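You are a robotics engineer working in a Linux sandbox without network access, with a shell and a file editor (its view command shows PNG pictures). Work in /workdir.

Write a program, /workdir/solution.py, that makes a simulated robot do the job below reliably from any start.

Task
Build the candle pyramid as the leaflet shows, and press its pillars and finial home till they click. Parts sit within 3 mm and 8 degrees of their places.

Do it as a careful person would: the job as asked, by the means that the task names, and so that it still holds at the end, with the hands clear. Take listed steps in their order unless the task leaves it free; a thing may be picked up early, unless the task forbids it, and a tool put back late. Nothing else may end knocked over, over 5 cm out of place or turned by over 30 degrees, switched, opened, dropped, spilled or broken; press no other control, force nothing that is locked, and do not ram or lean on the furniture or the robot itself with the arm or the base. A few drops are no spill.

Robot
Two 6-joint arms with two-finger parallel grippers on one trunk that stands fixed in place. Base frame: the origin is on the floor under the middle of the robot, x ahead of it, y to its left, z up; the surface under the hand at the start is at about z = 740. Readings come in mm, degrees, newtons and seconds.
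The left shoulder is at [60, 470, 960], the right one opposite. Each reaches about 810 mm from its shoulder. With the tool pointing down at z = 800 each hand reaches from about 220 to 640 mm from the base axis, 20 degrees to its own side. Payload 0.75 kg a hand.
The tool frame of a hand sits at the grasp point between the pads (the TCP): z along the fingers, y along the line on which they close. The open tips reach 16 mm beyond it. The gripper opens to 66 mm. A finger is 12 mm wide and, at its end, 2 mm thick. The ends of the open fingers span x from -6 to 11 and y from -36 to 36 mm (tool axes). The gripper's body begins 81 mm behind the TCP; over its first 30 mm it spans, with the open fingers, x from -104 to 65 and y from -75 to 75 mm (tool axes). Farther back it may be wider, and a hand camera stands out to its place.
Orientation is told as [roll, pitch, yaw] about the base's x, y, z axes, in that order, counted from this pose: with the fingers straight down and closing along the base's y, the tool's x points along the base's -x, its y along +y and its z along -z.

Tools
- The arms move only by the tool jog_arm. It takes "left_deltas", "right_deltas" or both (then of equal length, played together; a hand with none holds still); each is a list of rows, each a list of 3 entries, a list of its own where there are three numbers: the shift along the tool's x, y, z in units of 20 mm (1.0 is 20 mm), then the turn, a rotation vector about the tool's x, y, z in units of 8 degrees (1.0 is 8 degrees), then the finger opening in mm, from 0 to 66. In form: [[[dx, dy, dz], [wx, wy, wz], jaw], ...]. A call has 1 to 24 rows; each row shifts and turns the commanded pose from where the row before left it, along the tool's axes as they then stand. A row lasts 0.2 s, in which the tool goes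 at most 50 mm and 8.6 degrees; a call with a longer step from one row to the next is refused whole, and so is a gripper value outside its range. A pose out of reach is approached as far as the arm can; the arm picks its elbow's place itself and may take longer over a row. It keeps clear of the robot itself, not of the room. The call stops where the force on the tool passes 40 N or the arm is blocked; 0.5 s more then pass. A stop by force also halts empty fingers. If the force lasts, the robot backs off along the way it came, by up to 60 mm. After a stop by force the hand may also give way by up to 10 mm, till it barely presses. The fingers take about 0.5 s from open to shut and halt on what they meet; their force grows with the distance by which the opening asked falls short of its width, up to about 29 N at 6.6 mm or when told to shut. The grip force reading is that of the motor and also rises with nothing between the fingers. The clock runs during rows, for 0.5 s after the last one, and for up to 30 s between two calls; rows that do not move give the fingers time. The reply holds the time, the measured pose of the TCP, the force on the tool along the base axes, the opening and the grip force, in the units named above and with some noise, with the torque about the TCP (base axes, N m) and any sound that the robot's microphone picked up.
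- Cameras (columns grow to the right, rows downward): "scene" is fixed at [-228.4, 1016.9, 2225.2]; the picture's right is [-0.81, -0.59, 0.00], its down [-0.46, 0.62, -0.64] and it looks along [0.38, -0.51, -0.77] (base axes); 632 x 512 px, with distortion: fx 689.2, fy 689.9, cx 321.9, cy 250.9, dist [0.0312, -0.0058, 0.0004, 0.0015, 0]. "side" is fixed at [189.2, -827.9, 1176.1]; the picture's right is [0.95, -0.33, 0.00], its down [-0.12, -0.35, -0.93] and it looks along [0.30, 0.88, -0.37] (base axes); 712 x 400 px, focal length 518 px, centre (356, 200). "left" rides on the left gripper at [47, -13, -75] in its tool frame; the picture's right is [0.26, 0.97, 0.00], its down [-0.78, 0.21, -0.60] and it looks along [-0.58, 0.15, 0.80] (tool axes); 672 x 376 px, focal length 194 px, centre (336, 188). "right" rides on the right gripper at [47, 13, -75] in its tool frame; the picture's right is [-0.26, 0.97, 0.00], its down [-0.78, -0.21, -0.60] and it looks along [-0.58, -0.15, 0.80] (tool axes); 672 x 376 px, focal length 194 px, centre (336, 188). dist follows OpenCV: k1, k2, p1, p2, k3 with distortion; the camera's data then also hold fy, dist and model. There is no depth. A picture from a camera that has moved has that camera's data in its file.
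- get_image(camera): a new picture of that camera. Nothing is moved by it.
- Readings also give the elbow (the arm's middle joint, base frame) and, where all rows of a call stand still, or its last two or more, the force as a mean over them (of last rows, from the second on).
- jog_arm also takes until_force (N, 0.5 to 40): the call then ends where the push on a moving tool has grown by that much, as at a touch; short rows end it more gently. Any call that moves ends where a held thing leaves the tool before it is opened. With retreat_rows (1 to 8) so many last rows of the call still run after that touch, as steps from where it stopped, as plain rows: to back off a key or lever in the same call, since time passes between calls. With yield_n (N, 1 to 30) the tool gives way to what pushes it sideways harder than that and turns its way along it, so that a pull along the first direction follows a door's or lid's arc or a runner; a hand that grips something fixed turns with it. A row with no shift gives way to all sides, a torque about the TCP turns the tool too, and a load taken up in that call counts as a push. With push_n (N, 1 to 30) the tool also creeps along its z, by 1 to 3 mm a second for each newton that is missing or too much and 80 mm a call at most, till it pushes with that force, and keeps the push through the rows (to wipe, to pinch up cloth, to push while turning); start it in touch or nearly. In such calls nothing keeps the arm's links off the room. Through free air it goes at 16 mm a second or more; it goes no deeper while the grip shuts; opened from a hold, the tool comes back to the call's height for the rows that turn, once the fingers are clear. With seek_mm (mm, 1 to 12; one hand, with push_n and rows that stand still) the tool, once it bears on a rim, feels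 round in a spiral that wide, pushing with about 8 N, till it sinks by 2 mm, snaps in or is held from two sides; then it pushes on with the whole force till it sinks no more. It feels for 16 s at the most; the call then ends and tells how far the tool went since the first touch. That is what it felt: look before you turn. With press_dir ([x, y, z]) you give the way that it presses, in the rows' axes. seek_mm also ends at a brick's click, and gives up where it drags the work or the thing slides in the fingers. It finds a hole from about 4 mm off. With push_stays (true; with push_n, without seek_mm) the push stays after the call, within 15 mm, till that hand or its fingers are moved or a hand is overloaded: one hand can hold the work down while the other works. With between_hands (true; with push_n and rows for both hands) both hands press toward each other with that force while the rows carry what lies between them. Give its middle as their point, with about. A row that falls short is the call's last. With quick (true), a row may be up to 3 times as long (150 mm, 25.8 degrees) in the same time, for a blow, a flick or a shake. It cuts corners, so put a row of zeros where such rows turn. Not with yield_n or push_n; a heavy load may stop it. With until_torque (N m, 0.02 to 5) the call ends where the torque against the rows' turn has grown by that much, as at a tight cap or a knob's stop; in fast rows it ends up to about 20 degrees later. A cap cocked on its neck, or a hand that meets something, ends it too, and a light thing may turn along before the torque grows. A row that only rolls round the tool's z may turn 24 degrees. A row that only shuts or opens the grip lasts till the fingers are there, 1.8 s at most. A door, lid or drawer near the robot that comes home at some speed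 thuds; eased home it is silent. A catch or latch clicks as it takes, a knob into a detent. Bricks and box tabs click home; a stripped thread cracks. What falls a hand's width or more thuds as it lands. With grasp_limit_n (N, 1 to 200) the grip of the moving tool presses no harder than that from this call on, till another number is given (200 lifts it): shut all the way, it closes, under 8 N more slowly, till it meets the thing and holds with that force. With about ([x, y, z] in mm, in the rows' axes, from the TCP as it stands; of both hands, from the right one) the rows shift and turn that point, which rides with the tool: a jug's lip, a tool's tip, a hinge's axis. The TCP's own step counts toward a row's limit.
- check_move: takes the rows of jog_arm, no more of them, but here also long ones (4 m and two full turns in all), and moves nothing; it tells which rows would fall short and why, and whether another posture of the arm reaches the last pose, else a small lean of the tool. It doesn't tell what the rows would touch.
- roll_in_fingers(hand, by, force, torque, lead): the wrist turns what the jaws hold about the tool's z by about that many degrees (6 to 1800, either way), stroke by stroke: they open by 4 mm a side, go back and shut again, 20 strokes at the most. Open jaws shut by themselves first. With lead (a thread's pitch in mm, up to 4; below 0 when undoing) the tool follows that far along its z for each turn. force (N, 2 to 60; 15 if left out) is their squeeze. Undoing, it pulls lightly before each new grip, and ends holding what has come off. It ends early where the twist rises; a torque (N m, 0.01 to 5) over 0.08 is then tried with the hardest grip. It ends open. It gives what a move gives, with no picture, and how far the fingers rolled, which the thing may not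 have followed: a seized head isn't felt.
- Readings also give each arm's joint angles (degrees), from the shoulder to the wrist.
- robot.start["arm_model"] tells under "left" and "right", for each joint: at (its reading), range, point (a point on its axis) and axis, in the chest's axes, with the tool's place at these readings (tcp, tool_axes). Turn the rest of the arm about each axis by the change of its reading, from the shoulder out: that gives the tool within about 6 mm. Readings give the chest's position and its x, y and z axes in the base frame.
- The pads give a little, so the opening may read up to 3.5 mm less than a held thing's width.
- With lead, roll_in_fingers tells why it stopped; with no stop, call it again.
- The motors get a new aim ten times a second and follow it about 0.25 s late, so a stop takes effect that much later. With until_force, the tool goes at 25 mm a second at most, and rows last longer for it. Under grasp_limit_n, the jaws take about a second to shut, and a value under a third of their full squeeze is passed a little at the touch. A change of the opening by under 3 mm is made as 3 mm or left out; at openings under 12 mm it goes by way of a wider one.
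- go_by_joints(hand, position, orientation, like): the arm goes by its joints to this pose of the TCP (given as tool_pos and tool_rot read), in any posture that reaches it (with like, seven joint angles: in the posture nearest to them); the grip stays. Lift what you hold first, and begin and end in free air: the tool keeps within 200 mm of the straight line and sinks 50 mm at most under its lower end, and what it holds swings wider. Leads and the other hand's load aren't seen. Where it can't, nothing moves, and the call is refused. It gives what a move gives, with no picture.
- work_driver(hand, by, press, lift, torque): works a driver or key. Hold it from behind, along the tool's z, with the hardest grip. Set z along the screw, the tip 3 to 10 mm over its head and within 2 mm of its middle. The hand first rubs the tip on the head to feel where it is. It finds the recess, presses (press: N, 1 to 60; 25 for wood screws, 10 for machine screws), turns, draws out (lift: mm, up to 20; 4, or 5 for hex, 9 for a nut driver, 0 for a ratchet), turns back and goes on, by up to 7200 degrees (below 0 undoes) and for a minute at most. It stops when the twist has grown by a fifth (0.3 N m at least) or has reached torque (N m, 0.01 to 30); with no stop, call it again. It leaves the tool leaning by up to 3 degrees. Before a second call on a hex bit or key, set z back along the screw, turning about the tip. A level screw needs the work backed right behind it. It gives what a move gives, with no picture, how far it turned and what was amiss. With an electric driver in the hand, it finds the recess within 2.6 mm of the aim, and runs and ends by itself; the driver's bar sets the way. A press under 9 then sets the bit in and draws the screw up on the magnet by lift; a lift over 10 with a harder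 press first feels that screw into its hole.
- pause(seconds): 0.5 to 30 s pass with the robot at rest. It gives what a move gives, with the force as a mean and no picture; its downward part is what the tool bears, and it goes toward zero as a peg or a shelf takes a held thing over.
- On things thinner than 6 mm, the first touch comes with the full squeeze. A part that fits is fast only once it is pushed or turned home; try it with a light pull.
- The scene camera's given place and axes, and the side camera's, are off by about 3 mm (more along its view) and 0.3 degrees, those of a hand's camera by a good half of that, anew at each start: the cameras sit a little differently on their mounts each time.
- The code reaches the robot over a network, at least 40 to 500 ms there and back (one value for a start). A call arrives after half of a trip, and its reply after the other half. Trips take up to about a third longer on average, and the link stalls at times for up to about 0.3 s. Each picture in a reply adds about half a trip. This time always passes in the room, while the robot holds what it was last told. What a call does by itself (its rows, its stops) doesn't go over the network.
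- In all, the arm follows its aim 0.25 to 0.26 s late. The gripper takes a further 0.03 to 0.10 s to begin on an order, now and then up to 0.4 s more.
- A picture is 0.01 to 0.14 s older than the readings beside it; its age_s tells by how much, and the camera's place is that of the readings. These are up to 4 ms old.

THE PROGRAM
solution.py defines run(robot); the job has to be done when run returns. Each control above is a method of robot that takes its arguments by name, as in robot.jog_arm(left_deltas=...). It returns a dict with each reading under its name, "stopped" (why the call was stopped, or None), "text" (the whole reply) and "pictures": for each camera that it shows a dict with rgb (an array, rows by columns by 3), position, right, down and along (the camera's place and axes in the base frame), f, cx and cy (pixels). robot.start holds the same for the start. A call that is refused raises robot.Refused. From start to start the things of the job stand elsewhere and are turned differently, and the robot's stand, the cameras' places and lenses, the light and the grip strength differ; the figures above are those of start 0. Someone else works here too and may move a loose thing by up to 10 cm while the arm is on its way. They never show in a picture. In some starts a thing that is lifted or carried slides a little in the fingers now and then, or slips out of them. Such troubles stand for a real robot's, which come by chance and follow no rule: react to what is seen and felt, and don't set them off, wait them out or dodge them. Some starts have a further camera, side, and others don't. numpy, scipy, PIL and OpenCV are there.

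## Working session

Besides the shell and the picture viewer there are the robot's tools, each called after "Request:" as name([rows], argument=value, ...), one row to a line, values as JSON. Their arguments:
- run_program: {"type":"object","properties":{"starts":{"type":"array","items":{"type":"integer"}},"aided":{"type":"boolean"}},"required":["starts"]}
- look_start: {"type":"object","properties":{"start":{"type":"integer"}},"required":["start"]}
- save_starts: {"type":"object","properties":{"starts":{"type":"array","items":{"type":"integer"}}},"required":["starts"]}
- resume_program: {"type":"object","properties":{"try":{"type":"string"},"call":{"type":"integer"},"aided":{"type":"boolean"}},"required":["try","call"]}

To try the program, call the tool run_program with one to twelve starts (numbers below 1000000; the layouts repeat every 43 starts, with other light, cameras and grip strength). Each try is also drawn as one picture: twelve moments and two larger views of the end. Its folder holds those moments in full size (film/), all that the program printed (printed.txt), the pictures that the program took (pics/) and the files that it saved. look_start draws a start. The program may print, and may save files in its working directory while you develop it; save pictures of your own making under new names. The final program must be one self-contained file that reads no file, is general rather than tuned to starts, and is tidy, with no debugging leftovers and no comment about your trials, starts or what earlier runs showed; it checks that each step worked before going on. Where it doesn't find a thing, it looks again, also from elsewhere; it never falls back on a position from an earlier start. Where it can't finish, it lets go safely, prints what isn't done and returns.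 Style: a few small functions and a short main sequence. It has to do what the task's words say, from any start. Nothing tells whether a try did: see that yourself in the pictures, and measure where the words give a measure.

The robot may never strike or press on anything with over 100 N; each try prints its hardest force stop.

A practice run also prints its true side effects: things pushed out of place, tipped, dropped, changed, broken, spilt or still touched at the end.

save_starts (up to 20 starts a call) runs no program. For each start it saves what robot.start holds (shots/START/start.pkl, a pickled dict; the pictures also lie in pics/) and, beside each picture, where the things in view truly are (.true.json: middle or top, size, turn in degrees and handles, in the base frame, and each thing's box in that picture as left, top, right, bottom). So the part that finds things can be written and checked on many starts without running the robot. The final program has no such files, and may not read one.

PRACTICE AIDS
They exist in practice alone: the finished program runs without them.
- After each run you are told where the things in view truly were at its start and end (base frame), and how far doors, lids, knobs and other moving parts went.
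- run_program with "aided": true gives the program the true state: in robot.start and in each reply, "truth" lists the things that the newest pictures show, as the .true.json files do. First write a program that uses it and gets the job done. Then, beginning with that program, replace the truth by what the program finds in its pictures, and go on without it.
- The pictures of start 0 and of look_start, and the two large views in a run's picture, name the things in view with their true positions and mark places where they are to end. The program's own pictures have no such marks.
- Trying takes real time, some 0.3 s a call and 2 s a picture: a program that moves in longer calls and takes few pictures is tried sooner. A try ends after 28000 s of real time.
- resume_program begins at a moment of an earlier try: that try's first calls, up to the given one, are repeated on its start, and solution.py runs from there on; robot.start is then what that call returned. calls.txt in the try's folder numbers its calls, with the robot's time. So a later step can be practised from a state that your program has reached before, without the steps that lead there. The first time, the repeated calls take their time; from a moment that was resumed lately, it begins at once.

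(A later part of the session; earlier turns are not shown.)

View /workdir/v/a.png

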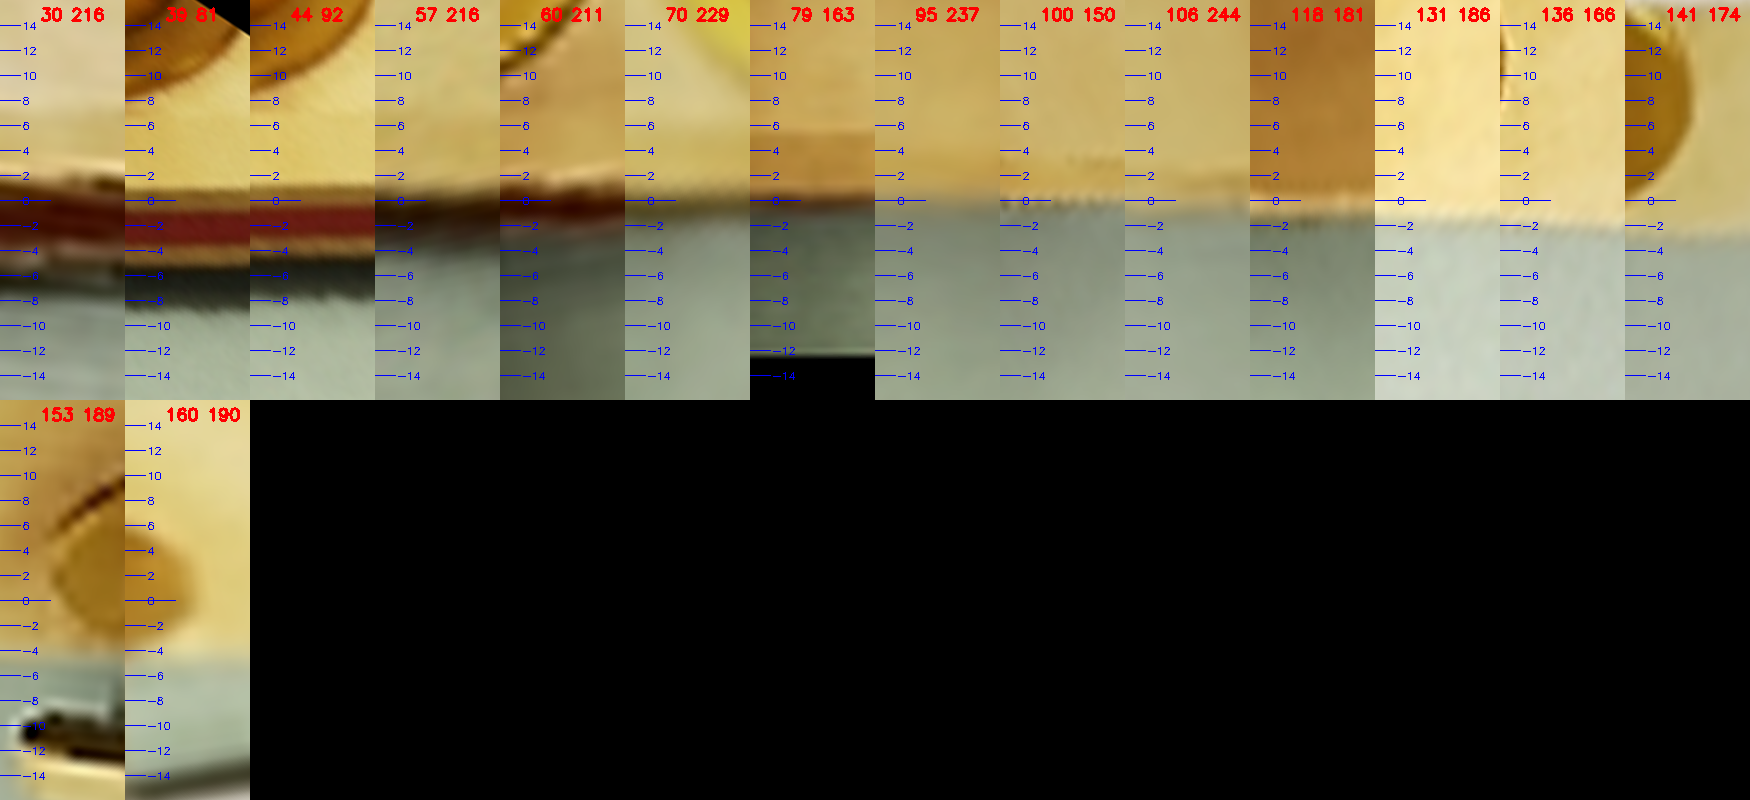

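```bash
cd /workdir; wc src/*; cat lib.py devsol.py; cat src/p1_geo* src/p2_shapes*
```

```text
   65   221  1647 src/p1_geo.py
  117   728  5743 src/p2_shapes.py
   54   634  4220 src/p3_parts.txt
   99   390  3479 src/p3z_nodes.py
  186  1254 10158 src/p4_view.py
  226  1309 11132 src/p5_arm.py
  269  1727 14015 src/p6_fit.py
  262  1851 13451 src/p7_plan.py
  268  1559 13084 src/p8_shop.py
  497  2656 21636 src/p9_skills.py
 2043 12329 98565 total
import re,copy,collections,contextlib,math,numpy as np,cv2,json,os,itertools,functools,glob
from scipy.spatial.transform import Rotation
from scipy.spatial import cKDTree
cv2.setNumThreads(1)
G=globals()
def src(n): return open(os.environ.get('SRC','/workdir/src')+'/'+n).read()
def _ex(n): exec(compile(src(n).replace('~','') if n.endswith('txt') else src(n),'/workdir/src/'+n,'exec'),G)
for n in ('p1_geo.py','p2_shapes.py','p3_parts.txt'): _ex(n)
SOLIDS['other finger']=mirrored(SOLIDS['finger'])
SHAPES={k:Shape(v) for k,v in SOLIDS.items()}
PIXEL_OFFSET=0.5
RGB=np.array([(150,172,150),(85,45,25),(205,175,105),(205,195,150),(200,195,188),(160,30,25),(25,80,35),(170,120,30),(45,30,15),(22,22,20)],float)
LIGHTNESS=np.log(RGB.mean(1))
COLOURS=json.load(open('/workdir/colours.json'))
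for n in sorted(os.listdir(os.environ.get('SRC','/workdir/src'))):
    if n>'p3z' and n.endswith('.py'): _ex(n)
COLOUR_FIT=colour_table()
DEV=dict(R=None,quiet=False)
def log(*a):
    R=DEV['R']
    if R: R.pr(*a)
    elif not DEV['quiet']: print(*a)
def dev_look(shop,arm,view,doubted):
    R=DEV['R']
    if R:
        R.note(what='look',side=arm.side,T=view.T.copy(),gain=arm.gain,bodies=[(b.kind,b.T.copy(),view.scores.get(b),b is arm.held) for b in shop.bodies+arm.fingers],q=arm.q.copy(),tool=arm.tool.T.copy())
        d=[(b.kind,int(view.scores[b][0]),round(float(view.scores[b][1]),2)) for b in doubted if 'finger' not in b.kind]
        if d: R.pr('   doubted',*d)
np.set_printoptions(precision=2,suppress=True,linewidth=200,legacy='1.25')
import pickle
def dev_follow(arm,error,heading,free):
    R=DEV['R']
    if R:
        R.note(what='go',side=arm.side,error=error,q=arm.q.copy(),aim=arm.aim.copy(),heading=heading,trim=arm.trim.copy(),free=free,held=arm.held and arm.held.kind)
        if free and (arm.astray or abs(error).max()>1.5): R.pr('  astray',error)
def dev_step(shop,name):
    R=DEV['R'];log('STEP',name)
    if R:
        for a in shop.arms:a.robot=None
        pickle.dump(shop,open(f'ck{R.n}.pkl','wb'))
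        for a in shop.arms:a.robot=R
import sys; sys.path.insert(0,'/workdir')
import lib
from lib import *
from rec import Rec
import traceback
_press=lib.press_home
def press(shop,part):
    part.presses=getattr(part,'presses',0)+1
    try: _press(shop,part)
    finally:
        if part.presses>=2: part.clicked=True
lib.G['press_home']=press
def run(robot):
    R=DEV['R']=Rec(robot);start=int(os.getcwd().split('start')[-1])
    DEV['skip']=['fir','toadstool','snowman','candle']
    try: lib.run(R)
    except Exception: R.pr(traceback.format_exc())
    print('ok',R.t)
# ---------------------------------------------------------------- geometry

UP = np.array([0.0, 0.0, 1.0])
TABLE_Z = 740.0
BOARD_Z = 748.0


def unit(v):
    return v / np.maximum(np.linalg.norm(v, axis=-1, keepdims=True), 1e-9)


def shift(x=0.0, y=0.0, z=0.0):
    T = np.eye(4)
    T[:3, 3] = x, y, z
    return T


def turn(axis, degrees):
    """Rotation about the x, y or z axis as a 4 x 4 pose."""
    i, j = {"x": (1, 2), "y": (2, 0), "z": (0, 1)}[axis]
    T = np.eye(4)
    T[i, i] = T[j, j] = math.cos(math.radians(degrees))
    T[j, i] = math.sin(math.radians(degrees))
    T[i, j] = -T[j, i]
    return T


def pose(position, rotation):
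    T = np.eye(4)
    T[:3, :3], T[:3, 3] = rotation, position
    return T


def inverse(T):
    return pose(-T[:3, :3].T @ T[:3, 3], T[:3, :3].T)


def apply(T, points):
    return np.asarray(points, float) @ T[:3, :3].T + T[:3, 3]


def nudged(T, step):
    """T shifted by step[:3] (mm) and turned about its origin by step[3:] (degrees), in outer axes."""
    return pose(T[:3, 3] + step[:3], cv2.Rodrigues(np.radians(step[3:]))[0] @ T[:3, :3])


def step_between(A, B):
    """The step that nudges A into B."""
    spin = Rotation.from_matrix(B[:3, :3] @ A[:3, :3].T).as_rotvec(degrees=True)
    return np.r_[B[:3, 3] - A[:3, 3], spin]


def angle_between(a, b):
    return math.degrees(math.acos(np.clip(unit(a) @ unit(b), -1, 1)))


def bearing(v):
    return math.degrees(math.atan2(v[1], v[0]))


def tool_pose(x, y, z, heading, tilt):
    """A tool pose whose fingers lean from straight down toward a heading."""
    return shift(x, y, z) @ turn("z", heading) @ turn("y", 180 - tilt)


# ---------------------------------------------------------------- shapes

TABLE, BOARD, WOOD, BLADE, WHITE, RED, GREEN, BRASS, HOLE, BLACK = range(10)


def turned(colour, *profile, at=(0, 0)):
    """A convex solid of revolution from (z, radius) pairs."""
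    n = 8 * int(np.clip(round(max(r for _, r in profile) ** 0.5 * 0.8), 2, 8))
    a = np.arange(n) * 2 * np.pi / n
    grow = 2 / (1 + math.cos(np.pi / n))
    rings = [np.c_[at[0] + grow * r * np.cos(a), at[1] + grow * r * np.sin(a), 0 * a + z] for z, r in profile]
    return [(colour, np.array(rings))]


def rod(colour, z0, z1, radius, at=(0, 0)):
    return turned(colour, (z0, radius), (z1, radius), at=at)


def socket(colour, z0, z1, radius, bore, at=(0, 0)):
    return rod(colour, z0, z1, radius, at) + rod(HOLE, z1, z1 + 0.05, bore, at)


def stack(colour, *levels):
    """A convex solid from rectangles (z, x0, x1, y0, y1)."""
    rings = [[(x0, y0, z), (x1, y0, z), (x1, y1, z), (x0, y1, z)] for z, x0, x1, y0, y1 in levels]
    return [(colour, np.array(rings, float))]


def block(colour, x0, x1, y0, y1, z0, z1):
    return stack(colour, (z0, x0, x1, y0, y1), (z1, x0, x1, y0, y1))


def leaf(colour, thickness, *outline):
    """A flat convex solid that is symmetric about x, from (x, half width) pairs."""
    ring = [(x, -w) for x, w in outline] + [(x, w) for x, w in outline[::-1]]
    return [(colour, np.array([[(x, y, z) for x, y in ring] for z in (-thickness / 2, thickness / 2)]))]


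def copies(solids, poses):
    return [(colour, apply(T, rings)) for T in poses for colour, rings in solids]


def mirrored(solids):
    return [(colour, rings[:, ::-1] * [1, -1, 1]) for colour, rings in solids]


class Shape:
    """Convex solids with the face planes and edges that are needed to draw them."""

    def __init__(self, solids):
        self.solids = solids
        self.colours = np.array([colour for colour, _ in solids])
        self.planes, edges = [], []
        for _, rings in solids:
            after = np.roll(rings, -1, 1)
            side = unit(np.cross(after[:-1] - rings[:-1] + after[1:] - rings[1:], rings[1:] - rings[:-1]))
            cap = np.ones_like(rings[:1]) * unit(np.cross(rings[0], after[0]).sum(0))
            faces = np.concatenate([-cap, side, cap])
            normals = np.vstack([-cap[0, 0], cap[0, 0], *side])
            anchors = np.vstack([rings[0, 0], rings[-1, 0], *rings[:-1]])
            self.planes.append((normals, (normals * anchors).sum(1)))
            edges.append(np.stack([rings, after, faces[:-1], faces[1:]], 2).reshape(-1, 4, 3))
            edges.append(np.stack([rings[:-1], rings[1:], side, np.roll(side, 1, 1)], 2).reshape(-1, 4, 3))
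        self.edges = np.concatenate(edges)
        self.sharp = (self.edges[:, 2] * self.edges[:, 3]).sum(1) < 0.75
        low = np.array([rings.min((0, 1)) for _, rings in solids])
        high = np.array([rings.max((0, 1)) for _, rings in solids])
        self.corners = np.stack([np.where(pick, high, low) for pick in np.ndindex(2, 2, 2)], 1)
        self.middle = (low.min(0) + high.max(0)) / 2
        self.vertices = np.vstack([rings.reshape(-1, 3) for _, rings in solids])
        self.radius = np.linalg.norm(self.vertices - self.middle, axis=1).max()
        self.low, self.high = low, high

    def gaps(self, points, limit=15.0):
        """About how far each point lies outside the shape, up to a limit; below zero inside."""
        def within(xyz, low, high):
            inner = (xyz > (low - limit)[:, None]) & (xyz < (high + limit)[:, None])
            return np.flatnonzero(inner[0] & inner[1] & inner[2])
        gap = np.full(len(points), float(limit))
        near = within(points.T, self.low.min(0), self.high.max(0))
        xyz = np.ascontiguousarray(points.T[:, near])
        for low, high, (normals, offsets) in zip(self.low, self.high, self.planes if len(near) else []):
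            index = within(xyz, low, high)
            gap[near[index]] = np.minimum(gap[near[index]], (normals @ xyz[:, index] - offsets[:, None]).max(0))
        return gap

    @functools.cache
    def skin(self, spacing):
        """Points on the surface about this far apart, and their colours."""
        points, colours = [], []
        for colour, rings in self.solids:
            rings = np.concatenate([rings[:1].mean(1, keepdims=True) + 0 * rings[:1], rings,
                                    rings[-1:].mean(1, keepdims=True) + 0 * rings[:1]])
            for a, b in zip(rings, rings[1:]):
                up = np.linspace(0, 1, 2 + int(2 * np.linalg.norm(b - a, axis=1).max() / spacing))[:, None, None]
                ring = a + up * (b - a)
                side = np.roll(ring, -1, 1) - ring
                along = np.linspace(0, 1, 2 + int(2 * np.linalg.norm(side, axis=2).max() / spacing))[:-1]
                points.append((ring + along[:, None, None, None] * side).reshape(-1, 3))
                colours.append(np.full(len(points[-1]), colour))
        points, colours = np.vstack(points), np.concatenate(colours)
        index = np.unique(np.round(points / spacing) @ [1, 1e3, 1e6], return_index=True)[1]
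        index = index[self.gaps(points[index], 1) > -0.2]
        return points[index], colours[index]

    def cast(self, origin, rays, k):
        """Distance along each ray to solid k (inf for a miss) and the normal there."""
        normals, offsets = self.planes[k]
        slope = rays @ normals.T + 1e-12
        t = (offsets - normals @ origin) / slope
        entries = np.where(slope < 0, t, -np.inf)
        face = entries.argmax(1)
        enter = entries[np.arange(len(rays)), face]
        hit = (enter < np.where(slope > 0, t, np.inf).min(1)) & (enter > 0)
        return np.where(hit, enter, np.inf), normals[face]
```

```bash
cd /workdir; cat src/p3_parts.txt src/p3z_nodes*; cat src/p4_view*
```

```text
CUPS = [(x * 50, y * 60) for x in (1, -1) for y in (1, -1)]
PILLAR_SOCKETS = [(x * 66, 0) for x in (1, -1)]
FIGURE_SOCKETS = [turn("z", 60 + 120 * k) @ shift(31) for k in range(3)]
SLOTS = [turn("z", 60 * k) @ shift(17.6~) for k in range(6)]
CANDLE_STANDS = [(0, y) for y in (93, 31, -31, -93)]
PILLAR_STANDS = [(79.8~, 92.9~), (80~, -2.3~)]
SPINDLE_STAND = (79.9~, -96.9~)
FIGURE_STANDS = [(-65~, -41.9~), (-155.1~, -41.8~), (-110.1~, -101.9~)]
VANE_STANDS = [shift(-180.3~ + 48 * k, 147.8~, 17.2~) @ turn("z", -90) for k in range(6)]
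FINIAL_STAND = (-30.1~, -60.8~)
DISC = 16.8~
PLATE = 22.1~

SOLIDS = {
    "base": rod(WOOD, 0, 6, 97) + rod(HOLE, 6~, 11.8~, 98) + turned(WOOD, (11, 97~), (DISC, 94~))
    + socket(BRASS, DISC, 29.7~, 10.7~, 4.2~)
    + copies(socket(WOOD, DISC, 29.6~, 10.7~, 4~), [shift(*at) for at in PILLAR_SOCKETS])
    + copies(rod(BRASS, DISC, DISC + 1, 15.5~) + socket(BRASS, DISC, 30.6~, 9.4~, 7.2~), [shift(*at) for at in CUPS]),
    "turntable": rod(BRASS, 0, 18, 3) + rod(WHITE, 18, PLATE, 44) + socket(WOOD, PLATE, 41.6~, 7.6~, 2.9~)
    + copies(socket(WOOD, PLATE, 30.9~, 7.7~, 3.9~), FIGURE_SOCKETS),
    "fir": rod(WOOD, 0, 9, 3.5) + rod(WOOD, 9, 18, 5.5) + turned(GREEN, (18.3~, 12~), (32, 5.9~))
    + turned(GREEN, (31.9~, 10~), (44, 3.9~)) + turned(GREEN, (44.2~, 7.5~), (57, 0.5)),
    "toadstool": rod(WOOD, 0, 9, 3.5) + rod(WHITE, 8.7~, 31, 8~)
    + turned(RED, (30.2~, 12.4~), (34, 12.5~), (40, 10.3~), (43, 7.7~), (45, 2)),
    "snowman": rod(WOOD, 0, 9, 3.5) + turned(WHITE, (9.1~, 7.3~), (13, 10.8~), (19, 11.2~), (25, 11.1~), (30, 6))
    + turned(WHITE, (29, 5.5), (32, 7.4~), (37, 8.3~), (42.5, 7.5~)) + rod(BLACK, 42, 44.1~, 8.7~) + rod(BLACK, 43, 52.1~, 5.4~),
    "candle": turned(RED, (0, 6.9), (62.8~, 6.9), (69.6~, 1.5)),
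    "pillar": rod(WOOD, 0, 14, 4) + rod(WOOD, 13, 25~, 8) + rod(RED, 17, 20.5, 8.2)
    + turned(WOOD, (24, 6.1~), (45, 7.5~), (82, 5.8~))
    + turned(WOOD, (82, 5.7), (91.6~, 7.5~), (113.9~, 8~)) + rod(RED, 106.3~, 109.8~, 8.2)
    + rod(WOOD, 113, 125.4~, 3.9~),
    "spindle": rod(BRASS, 0, 110, 2.6~) + rod(RED, 108~, 120, 7.2~) + rod(RED, 120.1~, 121.7~, 13.8~)
    + turned(BRASS, (121, 3.7), (135, 3.7), (137, 2)),
    "yoke": block(RED, -60, 60, -8~, 8~, 0.9~, 9.8~)
    + copies(socket(WOOD, 0, 10, 11.9~, 4.2~), [shift(*at) for at in PILLAR_SOCKETS]) + socket(WOOD, 0, 10, 12.1~, 3.1~),
    "hub": rod(WOOD, 0, 18.9~, 27.1~) + rod(WOOD, 19, 28, 2.8~) + copies(block(HOLE, -5.2~, 4.8~, -2.4~, 2.4~, 19, 19.8), SLOTS),
    "vane": block(WOOD, -4, 5.5~, -2.2, 2.2, -13.7~, 0) + block(WOOD, -3.8~, 25~, -2.6~, 2.5~, 0, 18.3~)
    + copies(leaf(BLADE, 1.5, (21.7~, 6.3~), (80.2~, 20.5~), (84.7~, 18.1~), (91~, 4.5~)), [shift(0, 0, 10~) @ turn("x", 39.3~)]),
    "finial": rod(HOLE, -0.05, 0, 3.4) + rod(RED, 0, 9~, 7.3~) + rod(RED, 8, 30, 5.1~) + turned(RED, (27, 5.1), (29.5~, 7.4~), (35.5~, 7.4~), (45.5~, 0.7)),
    "right board": block(BOARD, -182.5~, 111.3~, -131.1~, 127.1~, -8, 0)
    + copies(socket(BOARD, 0, 11.3~, 12.1~, 8.1~), [shift(*at) for at in CANDLE_STANDS])
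    + copies(socket(BOARD, 0, 12.9~, 8.9~, 4.5), [shift(*at) for at in PILLAR_STANDS])
    + copies(socket(BOARD, 0, 7.2~, 9.1~, 4.6~), [shift(*at) for at in FIGURE_STANDS])
    + rod(BOARD, 0, 23~, 8.1~, SPINDLE_STAND) + socket(BOARD, 0, 15~, 9.3~, 4.5, (-125.7~, 69.5~)),
    "left board": block(BOARD, -207.9~, 86.7~, -90.2~, 168.5~, -8, 0) + socket(BOARD, 0, 9.4~, 12.5~, 8.1~, FINIAL_STAND)
    + copies(block(BOARD, -8.4~, 9.6~, -6.9~, 6.6~, -16.5, -2.1~), VANE_STANDS),
    "leaflet": copies(block(WHITE, 0, 2, -210~, 210~, 0, 297~), [turn("y", 29~)]),
    "palm": block(BLACK, -32, 32, -79, 79, -115, -77) + block(BLACK, 20, 69, -40, 40, -115, -68)
    + stack(BLACK, (-138, -80, -66, -29, 29), (-118, -116, -30, -29, 29), (-92, -105, -96, -29, 29))
    + block(BLACK, -70, 0, -29, 29, -140, -105) + block(BLACK, -42, 42, -48, 48, -245, -111),
    "finger": stack(BLACK, (-37, -19.4~, 19.2~, 4.7~, 27~), (-10, -9.4~, 14.5~, 2~, 15.5~), (15.6~, -0.3~, 9.2~, -0.6~, 1.3~))
    + stack(BLACK, (-75, -23, 24, 8, 24), (-56, -25, 21, 6.3, 24), (-37, -19.6, 19, 5, 24))
    + copies(rod(BLACK, 4, 24.8~, 9~), [shift(19.1~, 0, -48.6~) @ turn("x", -90)]),
}
# ---------------------------------------------------------------- estimated poses

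class Node:
    """A pose that is kept relative to a parent node (None: the base frame)."""

    def __init__(self, local, parent=None):
        self.local, self.parent, self.slot = local, parent, None

    @property
    def T(self):
        return self.parent.T @ self.local if self.parent else self.local

    def lineage(self):
        return [self] + (self.parent.lineage() if self.parent else [])

    def spread(self):
        """The step in base axes that each of the node's six unknowns causes."""
        return np.kron(np.eye(2), self.T[:3, :3])

    def correct(self, step):
        self.local = self.local @ nudged(np.eye(4), step)


class Body(Node):
    """A thing with a shape."""

    def __init__(self, kind, local, parent=None):
        super().__init__(local, parent)
        self.kind, self.shape = kind, SHAPES[kind]
        self.seat, self.clicked = None, False

    @property
    def middle(self):
        return apply(self.T, self.shape.middle)


def lever(offset):
    """Turns a step about one point into the same step about a point at this offset."""
    M = np.eye(6)
    M[:3, 3:] = np.radians(np.cross(offset, np.eye(3)))
    return M


class Belief:
    """The joint uncertainty of all estimated poses: the covariance of a Kalman filter."""

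    def __init__(self):
        self.nodes, self.P = [], np.zeros((0, 0))

    def reset(self, node, sigma, frame=None):
        """Forget what is known of a node's pose on its parent, but for these spreads."""
        if node not in self.nodes:
            node.slot = slice(len(self.P), len(self.P) + 6)
            self.nodes.append(node)
            self.P = np.pad(self.P, (0, 6))
        self.P[node.slot] = self.P[:, node.slot] = 0
        self.loosen(node, sigma, frame)
        return node

    def loosen(self, node, sigma, frame=None):
        """Add uncertainty (mm and degrees) along and about the axes of a frame, by default the node's own."""
        A = np.eye(6)
        if frame is not None:
            relative = inverse(node.T) @ frame
            A = lever(-relative[:3, 3]) @ np.kron(np.eye(2), relative[:3, :3])
        self.P[node.slot, node.slot] += A * np.square(sigma) @ A.T

    def attach(self, body, parent, T, sigma, frame=None):
        body.parent, body.local = parent, inverse(parent.T) @ T if parent else T
        return self.reset(body, sigma, frame)

    def fade(self, node, kept, sigma):
        """Let a node's pose drift back toward its parent's, keeping this share of the difference."""
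        node.local = nudged(np.eye(4), kept * step_between(np.eye(4), node.local))
        self.P[node.slot] *= kept
        self.P[:, node.slot] *= kept
        self.loosen(node, np.multiply(sigma, math.sqrt(1 - kept ** 2)))

    def sensitivity(self, node, point):
        """The node's step about a point per unit of each unknown."""
        G = np.zeros((6, len(self.P)))
        for link in node.lineage():
            if link.slot:
                G[:, link.slot] = lever(point - link.T[:3, 3]) @ link.spread()
        return G

    def correct(self, step):
        for node in self.nodes:
            node.correct(step[node.slot])

    def save(self):
        return self.P.copy(), [vars(node).copy() for node in self.nodes]

    def restore(self, saved):
        self.P = saved[0].copy()
        for node, fields in zip(self.nodes, saved[1]):
            vars(node).update(fields)


# ---------------------------------------------------------------- pictures

SAMPLE_GAP = 2.5
LIT_TABLE = np.array([175, 185, 162])
SEARCH = np.arange(-8.0, 8.1, 0.5)


def colour_features(rgb):
    r, g, b = np.moveaxis(np.log(rgb + 10.0), -1, 0)
    return np.stack([(r + g + b) / 3, r - g, b - g], -1)


def colour_table():
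    """For 64 levels of red, green and blue: how well each colour class explains them (0 to 1)."""
    features = colour_features(np.moveaxis(np.mgrid[2:256:4, 2:256:4, 2:256:4], 0, -1).reshape(-1, 3))
    fit = np.zeros((len(features), BLACK + 1), np.float32)
    for colour, mean, root in COLOURS:
        z = (features - mean) @ np.array(root)
        fit[:, colour] += abs(np.linalg.det(root)) * (1 + (z * z).sum(1) / 6) ** -4.5
    return (fit / (fit.max(1, keepdims=True) + 0.01)) ** 0.7


def table_gain(pictures):
    """The colour gain that gives the lit table its usual colour."""
    rgb = np.vstack([picture["rgb"][::4, ::4].reshape(-1, 3) for picture in pictures]).astype(float)
    level, red, blue = colour_features(rgb).T
    table = rgb[(level > 4.3) & (np.abs(red + 0.09) < 0.07) & (np.abs(blue + 0.13) < 0.1)]
    low, high = np.percentile(table.sum(1), (50, 85))
    return LIT_TABLE / np.median(table[(table.sum(1) >= low) & (table.sum(1) <= high)], 0)


def camera_pose(picture):
    axes = np.array([picture[k] for k in ("right", "down", "along")]).T
    return pose(picture["position"], Rotation.from_matrix(axes).as_matrix())


class View:
    """One picture of a hand camera, and the camera's pose."""

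    def __init__(self, picture, gain=1.0):
        self.rgb = picture["rgb"].astype(np.float32) * np.float32(gain)
        self.f, self.centre = picture["f"], np.array([picture["cx"], picture["cy"]]) - PIXEL_OFFSET
        self.size = np.array(self.rgb.shape[1::-1])
        self.T = camera_pose(picture)
        level = np.minimum(cv2.GaussianBlur(self.rgb, (0, 0), 0.6), 255).astype(np.int32) // 4
        self.code = (level[..., 0] * 64 + level[..., 1]) * 64 + level[..., 2]

    def pixels(self, points):
        """Pixels of points in the camera's frame."""
        return self.centre + self.f * points[..., :2] / np.maximum(points[..., 2:], 1.0)

    def project(self, points):
        return self.pixels(apply(inverse(self.T), points))

    def rays(self, uv):
        return np.c_[(uv - self.centre) / self.f, np.ones(len(uv))] @ self.T[:3, :3].T

    def inside(self, uv, margin=2):
        return ((uv > margin) & (uv < self.size - 1 - margin)).all(-1)

    def agreement(self, uv, colour):
        """How well the pixels at uv show these colours (0 to 1)."""
        u, v = (np.clip(uv[..., k] + 0.5, 0, self.size[k] - 1).astype(int) for k in (0, 1))
        return COLOUR_FIT[self.code[v, u], colour]

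    def cast(self, uv, bodies):
        """What the model shows at these pixels: depth, body index (-1: none), colour and normal."""
        rays = self.rays(uv)
        depth = np.where(rays[:, 2] < -0.01, (TABLE_Z - 0.3 - self.T[2, 3]) / np.minimum(rays[:, 2], -0.01), 1e5)
        owner, colour, normal = np.full(len(uv), -1), np.full(len(uv), TABLE), np.tile(UP, (len(uv), 1))
        for i, body in enumerate(bodies):
            corners = apply(inverse(self.T) @ body.T, body.shape.corners)
            box = self.pixels(corners)
            low, high = box.min(1), box.max(1)
            behind = corners[..., 2].min(1) < 1
            low[behind], high[behind] = -1e9, 1e9
            near = np.flatnonzero(((uv > low.min(0)) & (uv < high.max(0))).all(1))
            if not len(near):
                continue
            origin, local = apply(inverse(body.T), self.T[:3, 3]), rays[near] @ body.T[:3, :3]
            u, v = uv[near].T
            within = (u > low[:, :1]) & (u < high[:, :1]) & (v > low[:, 1:]) & (v < high[:, 1:])
            for k in np.flatnonzero(within.any(1)):
                t, n = body.shape.cast(origin, local[within[k]], k)
                index = near[within[k]]
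                closer = t < depth[index]
                index = index[closer]
                depth[index], owner[index], colour[index] = t[closer], i, body.shape.colours[k]
                normal[index] = n[closer] @ body.T[:3, :3].T
        return depth, owner, colour, normal

    def paint(self, bodies):
        """A quick picture of the colours that the model expects."""
        canvas = np.full(self.code.shape, TABLE, np.uint8)
        solids = [(colour, apply(body.T, rings.reshape(-1, 3))) for body in bodies for colour, rings in body.shape.solids]
        for colour, points in sorted(solids, key=lambda solid: solid[1][:, 2].max()):
            points = apply(inverse(self.T), points)
            if points[:, 2].max() > 5:
                hull = cv2.convexHull(np.clip(self.pixels(points) * 4, -1e5, 1e5).astype(np.int32))
                cv2.fillConvexPoly(canvas, hull, int(colour), shift=2)
        return canvas

    def outline(self, body):
        """Evenly spaced points on a body's silhouette and creases, with their directions (camera frame)."""
        T = inverse(self.T) @ body.T
        a, b, first, second = np.moveaxis(body.shape.edges, 1, 0)
        eye = inverse(T)[:3, 3] - a
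        front = np.c_[(eye * first).sum(1), (eye * second).sum(1)] > 0
        index = np.flatnonzero((front[:, 0] != front[:, 1]) | (front[:, 0] & body.shape.sharp))
        a, b = apply(T, a[index]), apply(T, b[index])
        pieces = np.ceil(np.linalg.norm(b - a, axis=1) / 10 + 1e-9).astype(int)
        edge = np.repeat(np.arange(len(index)), pieces)
        start = (np.arange(len(edge)) - (np.cumsum(pieces) - pieces)[edge]) / pieces[edge]
        p, q = (a[edge] + (b - a)[edge] * s[:, None] for s in (start, start + 1 / pieces[edge]))
        seen = (np.minimum(p[:, 2], q[:, 2]) > 15) & (self.inside(self.pixels(p)) | self.inside(self.pixels(q)))
        ends = np.r_[0, np.cumsum(np.linalg.norm(self.pixels(q) - self.pixels(p), axis=1) * seen)]
        at = np.arange(SAMPLE_GAP / 2, ends[-1], SAMPLE_GAP)
        piece = np.searchsorted(ends, at) - 1
        edge = edge[piece]
        along = start[piece] + (at - ends[piece]) / np.diff(ends)[piece] / pieces[edge]
        return a[edge] + (b - a)[edge] * along[:, None], unit(b - a)[edge], np.c_[index[edge], along]


class Edges:
    """The edges of some bodies that the model expects to be visible in a view."""

    def __init__(self, view, bodies, wanted):
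        outlines = [view.outline(bodies[i]) for i in wanted]
        self.body = np.repeat(wanted, [len(o[0]) for o in outlines])
        points, tangents, self.source = (np.concatenate(column) for column in zip(*outlines))
        self.uv, self.depth, self.points = view.pixels(points), points[:, 2], apply(view.T, points)
        self.across = unit((view.pixels(points + 0.1 * tangents) - self.uv)[:, ::-1] * [1, -1])
        self.keep(view.inside(self.uv, 4) & (view.cast(self.uv, bodies)[0] > self.depth - 0.4))
        sides = np.concatenate([self.uv - 0.9 * self.across, self.uv + 0.9 * self.across])
        _, owner, colour, normal = (x.reshape(2, len(self.uv), *x.shape[1:]) for x in view.cast(sides, bodies))
        self.colour, self.owner, self.lit = colour.T, owner.T, normal[1, :, 2] - normal[0, :, 2]
        crease = ((normal[0] * normal[1]).sum(1) < 0.6) & (colour[0] != BLACK)
        self.keep(((colour[0] != colour[1]) | crease) & (self.owner == self.body[:, None]).any(1))
        finger = np.array([body.kind.endswith("finger") for body in bodies] + [False])
        self.keep(finger[self.body] | ~finger[self.owner].any(1))

    def keep(self, mask):
        self.__dict__ = {name: value[mask] for name, value in vars(self).items()}

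    def evidence(self, view, scale=1.0):
        """For each edge and each offset across it: how much the picture looks like this edge there."""
        scale = np.reshape(scale, (-1, 1))
        across = (scale * self.across)[:, None]
        uv = (self.uv[:, None] + SEARCH[:, None] * across).astype(np.float32)
        along = (0.8 * across[..., ::-1] * [1, -1]).astype(np.float32)
        line = sum(cv2.remap(view.rgb, uv + k * along, None, cv2.INTER_CUBIC, borderMode=cv2.BORDER_REPLICATE)
                   for k in (-1, 0, 1)) / 3
        change = line[:, 3:] + line[:, 2:-1] - line[:, 1:-2] - line[:, :-3]
        slope = np.linalg.norm(change, axis=2) / 3
        left, peak, right = slope[:, :-2], slope[:, 1:-1], slope[:, 2:]
        is_peak = (peak >= left) & (peak > right)
        offset = SEARCH[2:-3] + 0.25 + 0.25 * (left - right) / np.minimum(left - 2 * peak + right, -1e-6) * is_peak
        contrast = peak / (line[:, 2:-3].mean(2) + 50)
        strength = is_peak * contrast ** 2 / (contrast ** 2 + 0.1 ** 2)
        for side, sign in enumerate((-1, 1)):
            beside = self.uv[:, None] + (offset + 1.4 * sign)[..., None] * across
            strength *= 0.06 + view.agreement(beside, self.colour[:, side, None])
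        same = self.colour[:, 0] == self.colour[:, 1]
        brighter = np.where(same, np.tanh(3 * self.lit), np.tanh(4 * np.diff(LIGHTNESS[self.colour])[:, 0]))
        agrees = brighter[:, None] * change[:, 1:-1].sum(2) / (3 ** 1.5 * peak + 1e-6)
        return offset * scale, strength * np.clip(0.8 + agrees, 0.05, 1) * np.where(same, 0.6, 1)[:, None]

    def pull(self, view):
        """Pixels by which each edge moves across itself per mm that its point moves in the base frame."""
        tilt = -(self.across * (self.uv - view.centre)).sum(1) / view.f
        return view.f / self.depth[:, None] * np.c_[self.across, tilt] @ view.T[:3, :3].T

    def jacobian(self, view, centre):
        """Pixels per mm and degree of a step of the edges' body about this centre."""
        pull = self.pull(view)
        return np.c_[pull, np.cross(self.points - centre, pull) * np.pi / 180]


def soft_match(offset, strength, expected, sigma):
    """The likeliest miss of each edge from its expected offset, and the trust in it."""
    miss = offset - expected[:, None]
    weight = strength * np.exp(-0.5 * (miss / np.reshape(sigma, (-1, 1))) ** 2)
    total = weight.sum(1)
    return (weight * miss).sum(1) / (total + 1e-9), total / (total + 0.15)
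```

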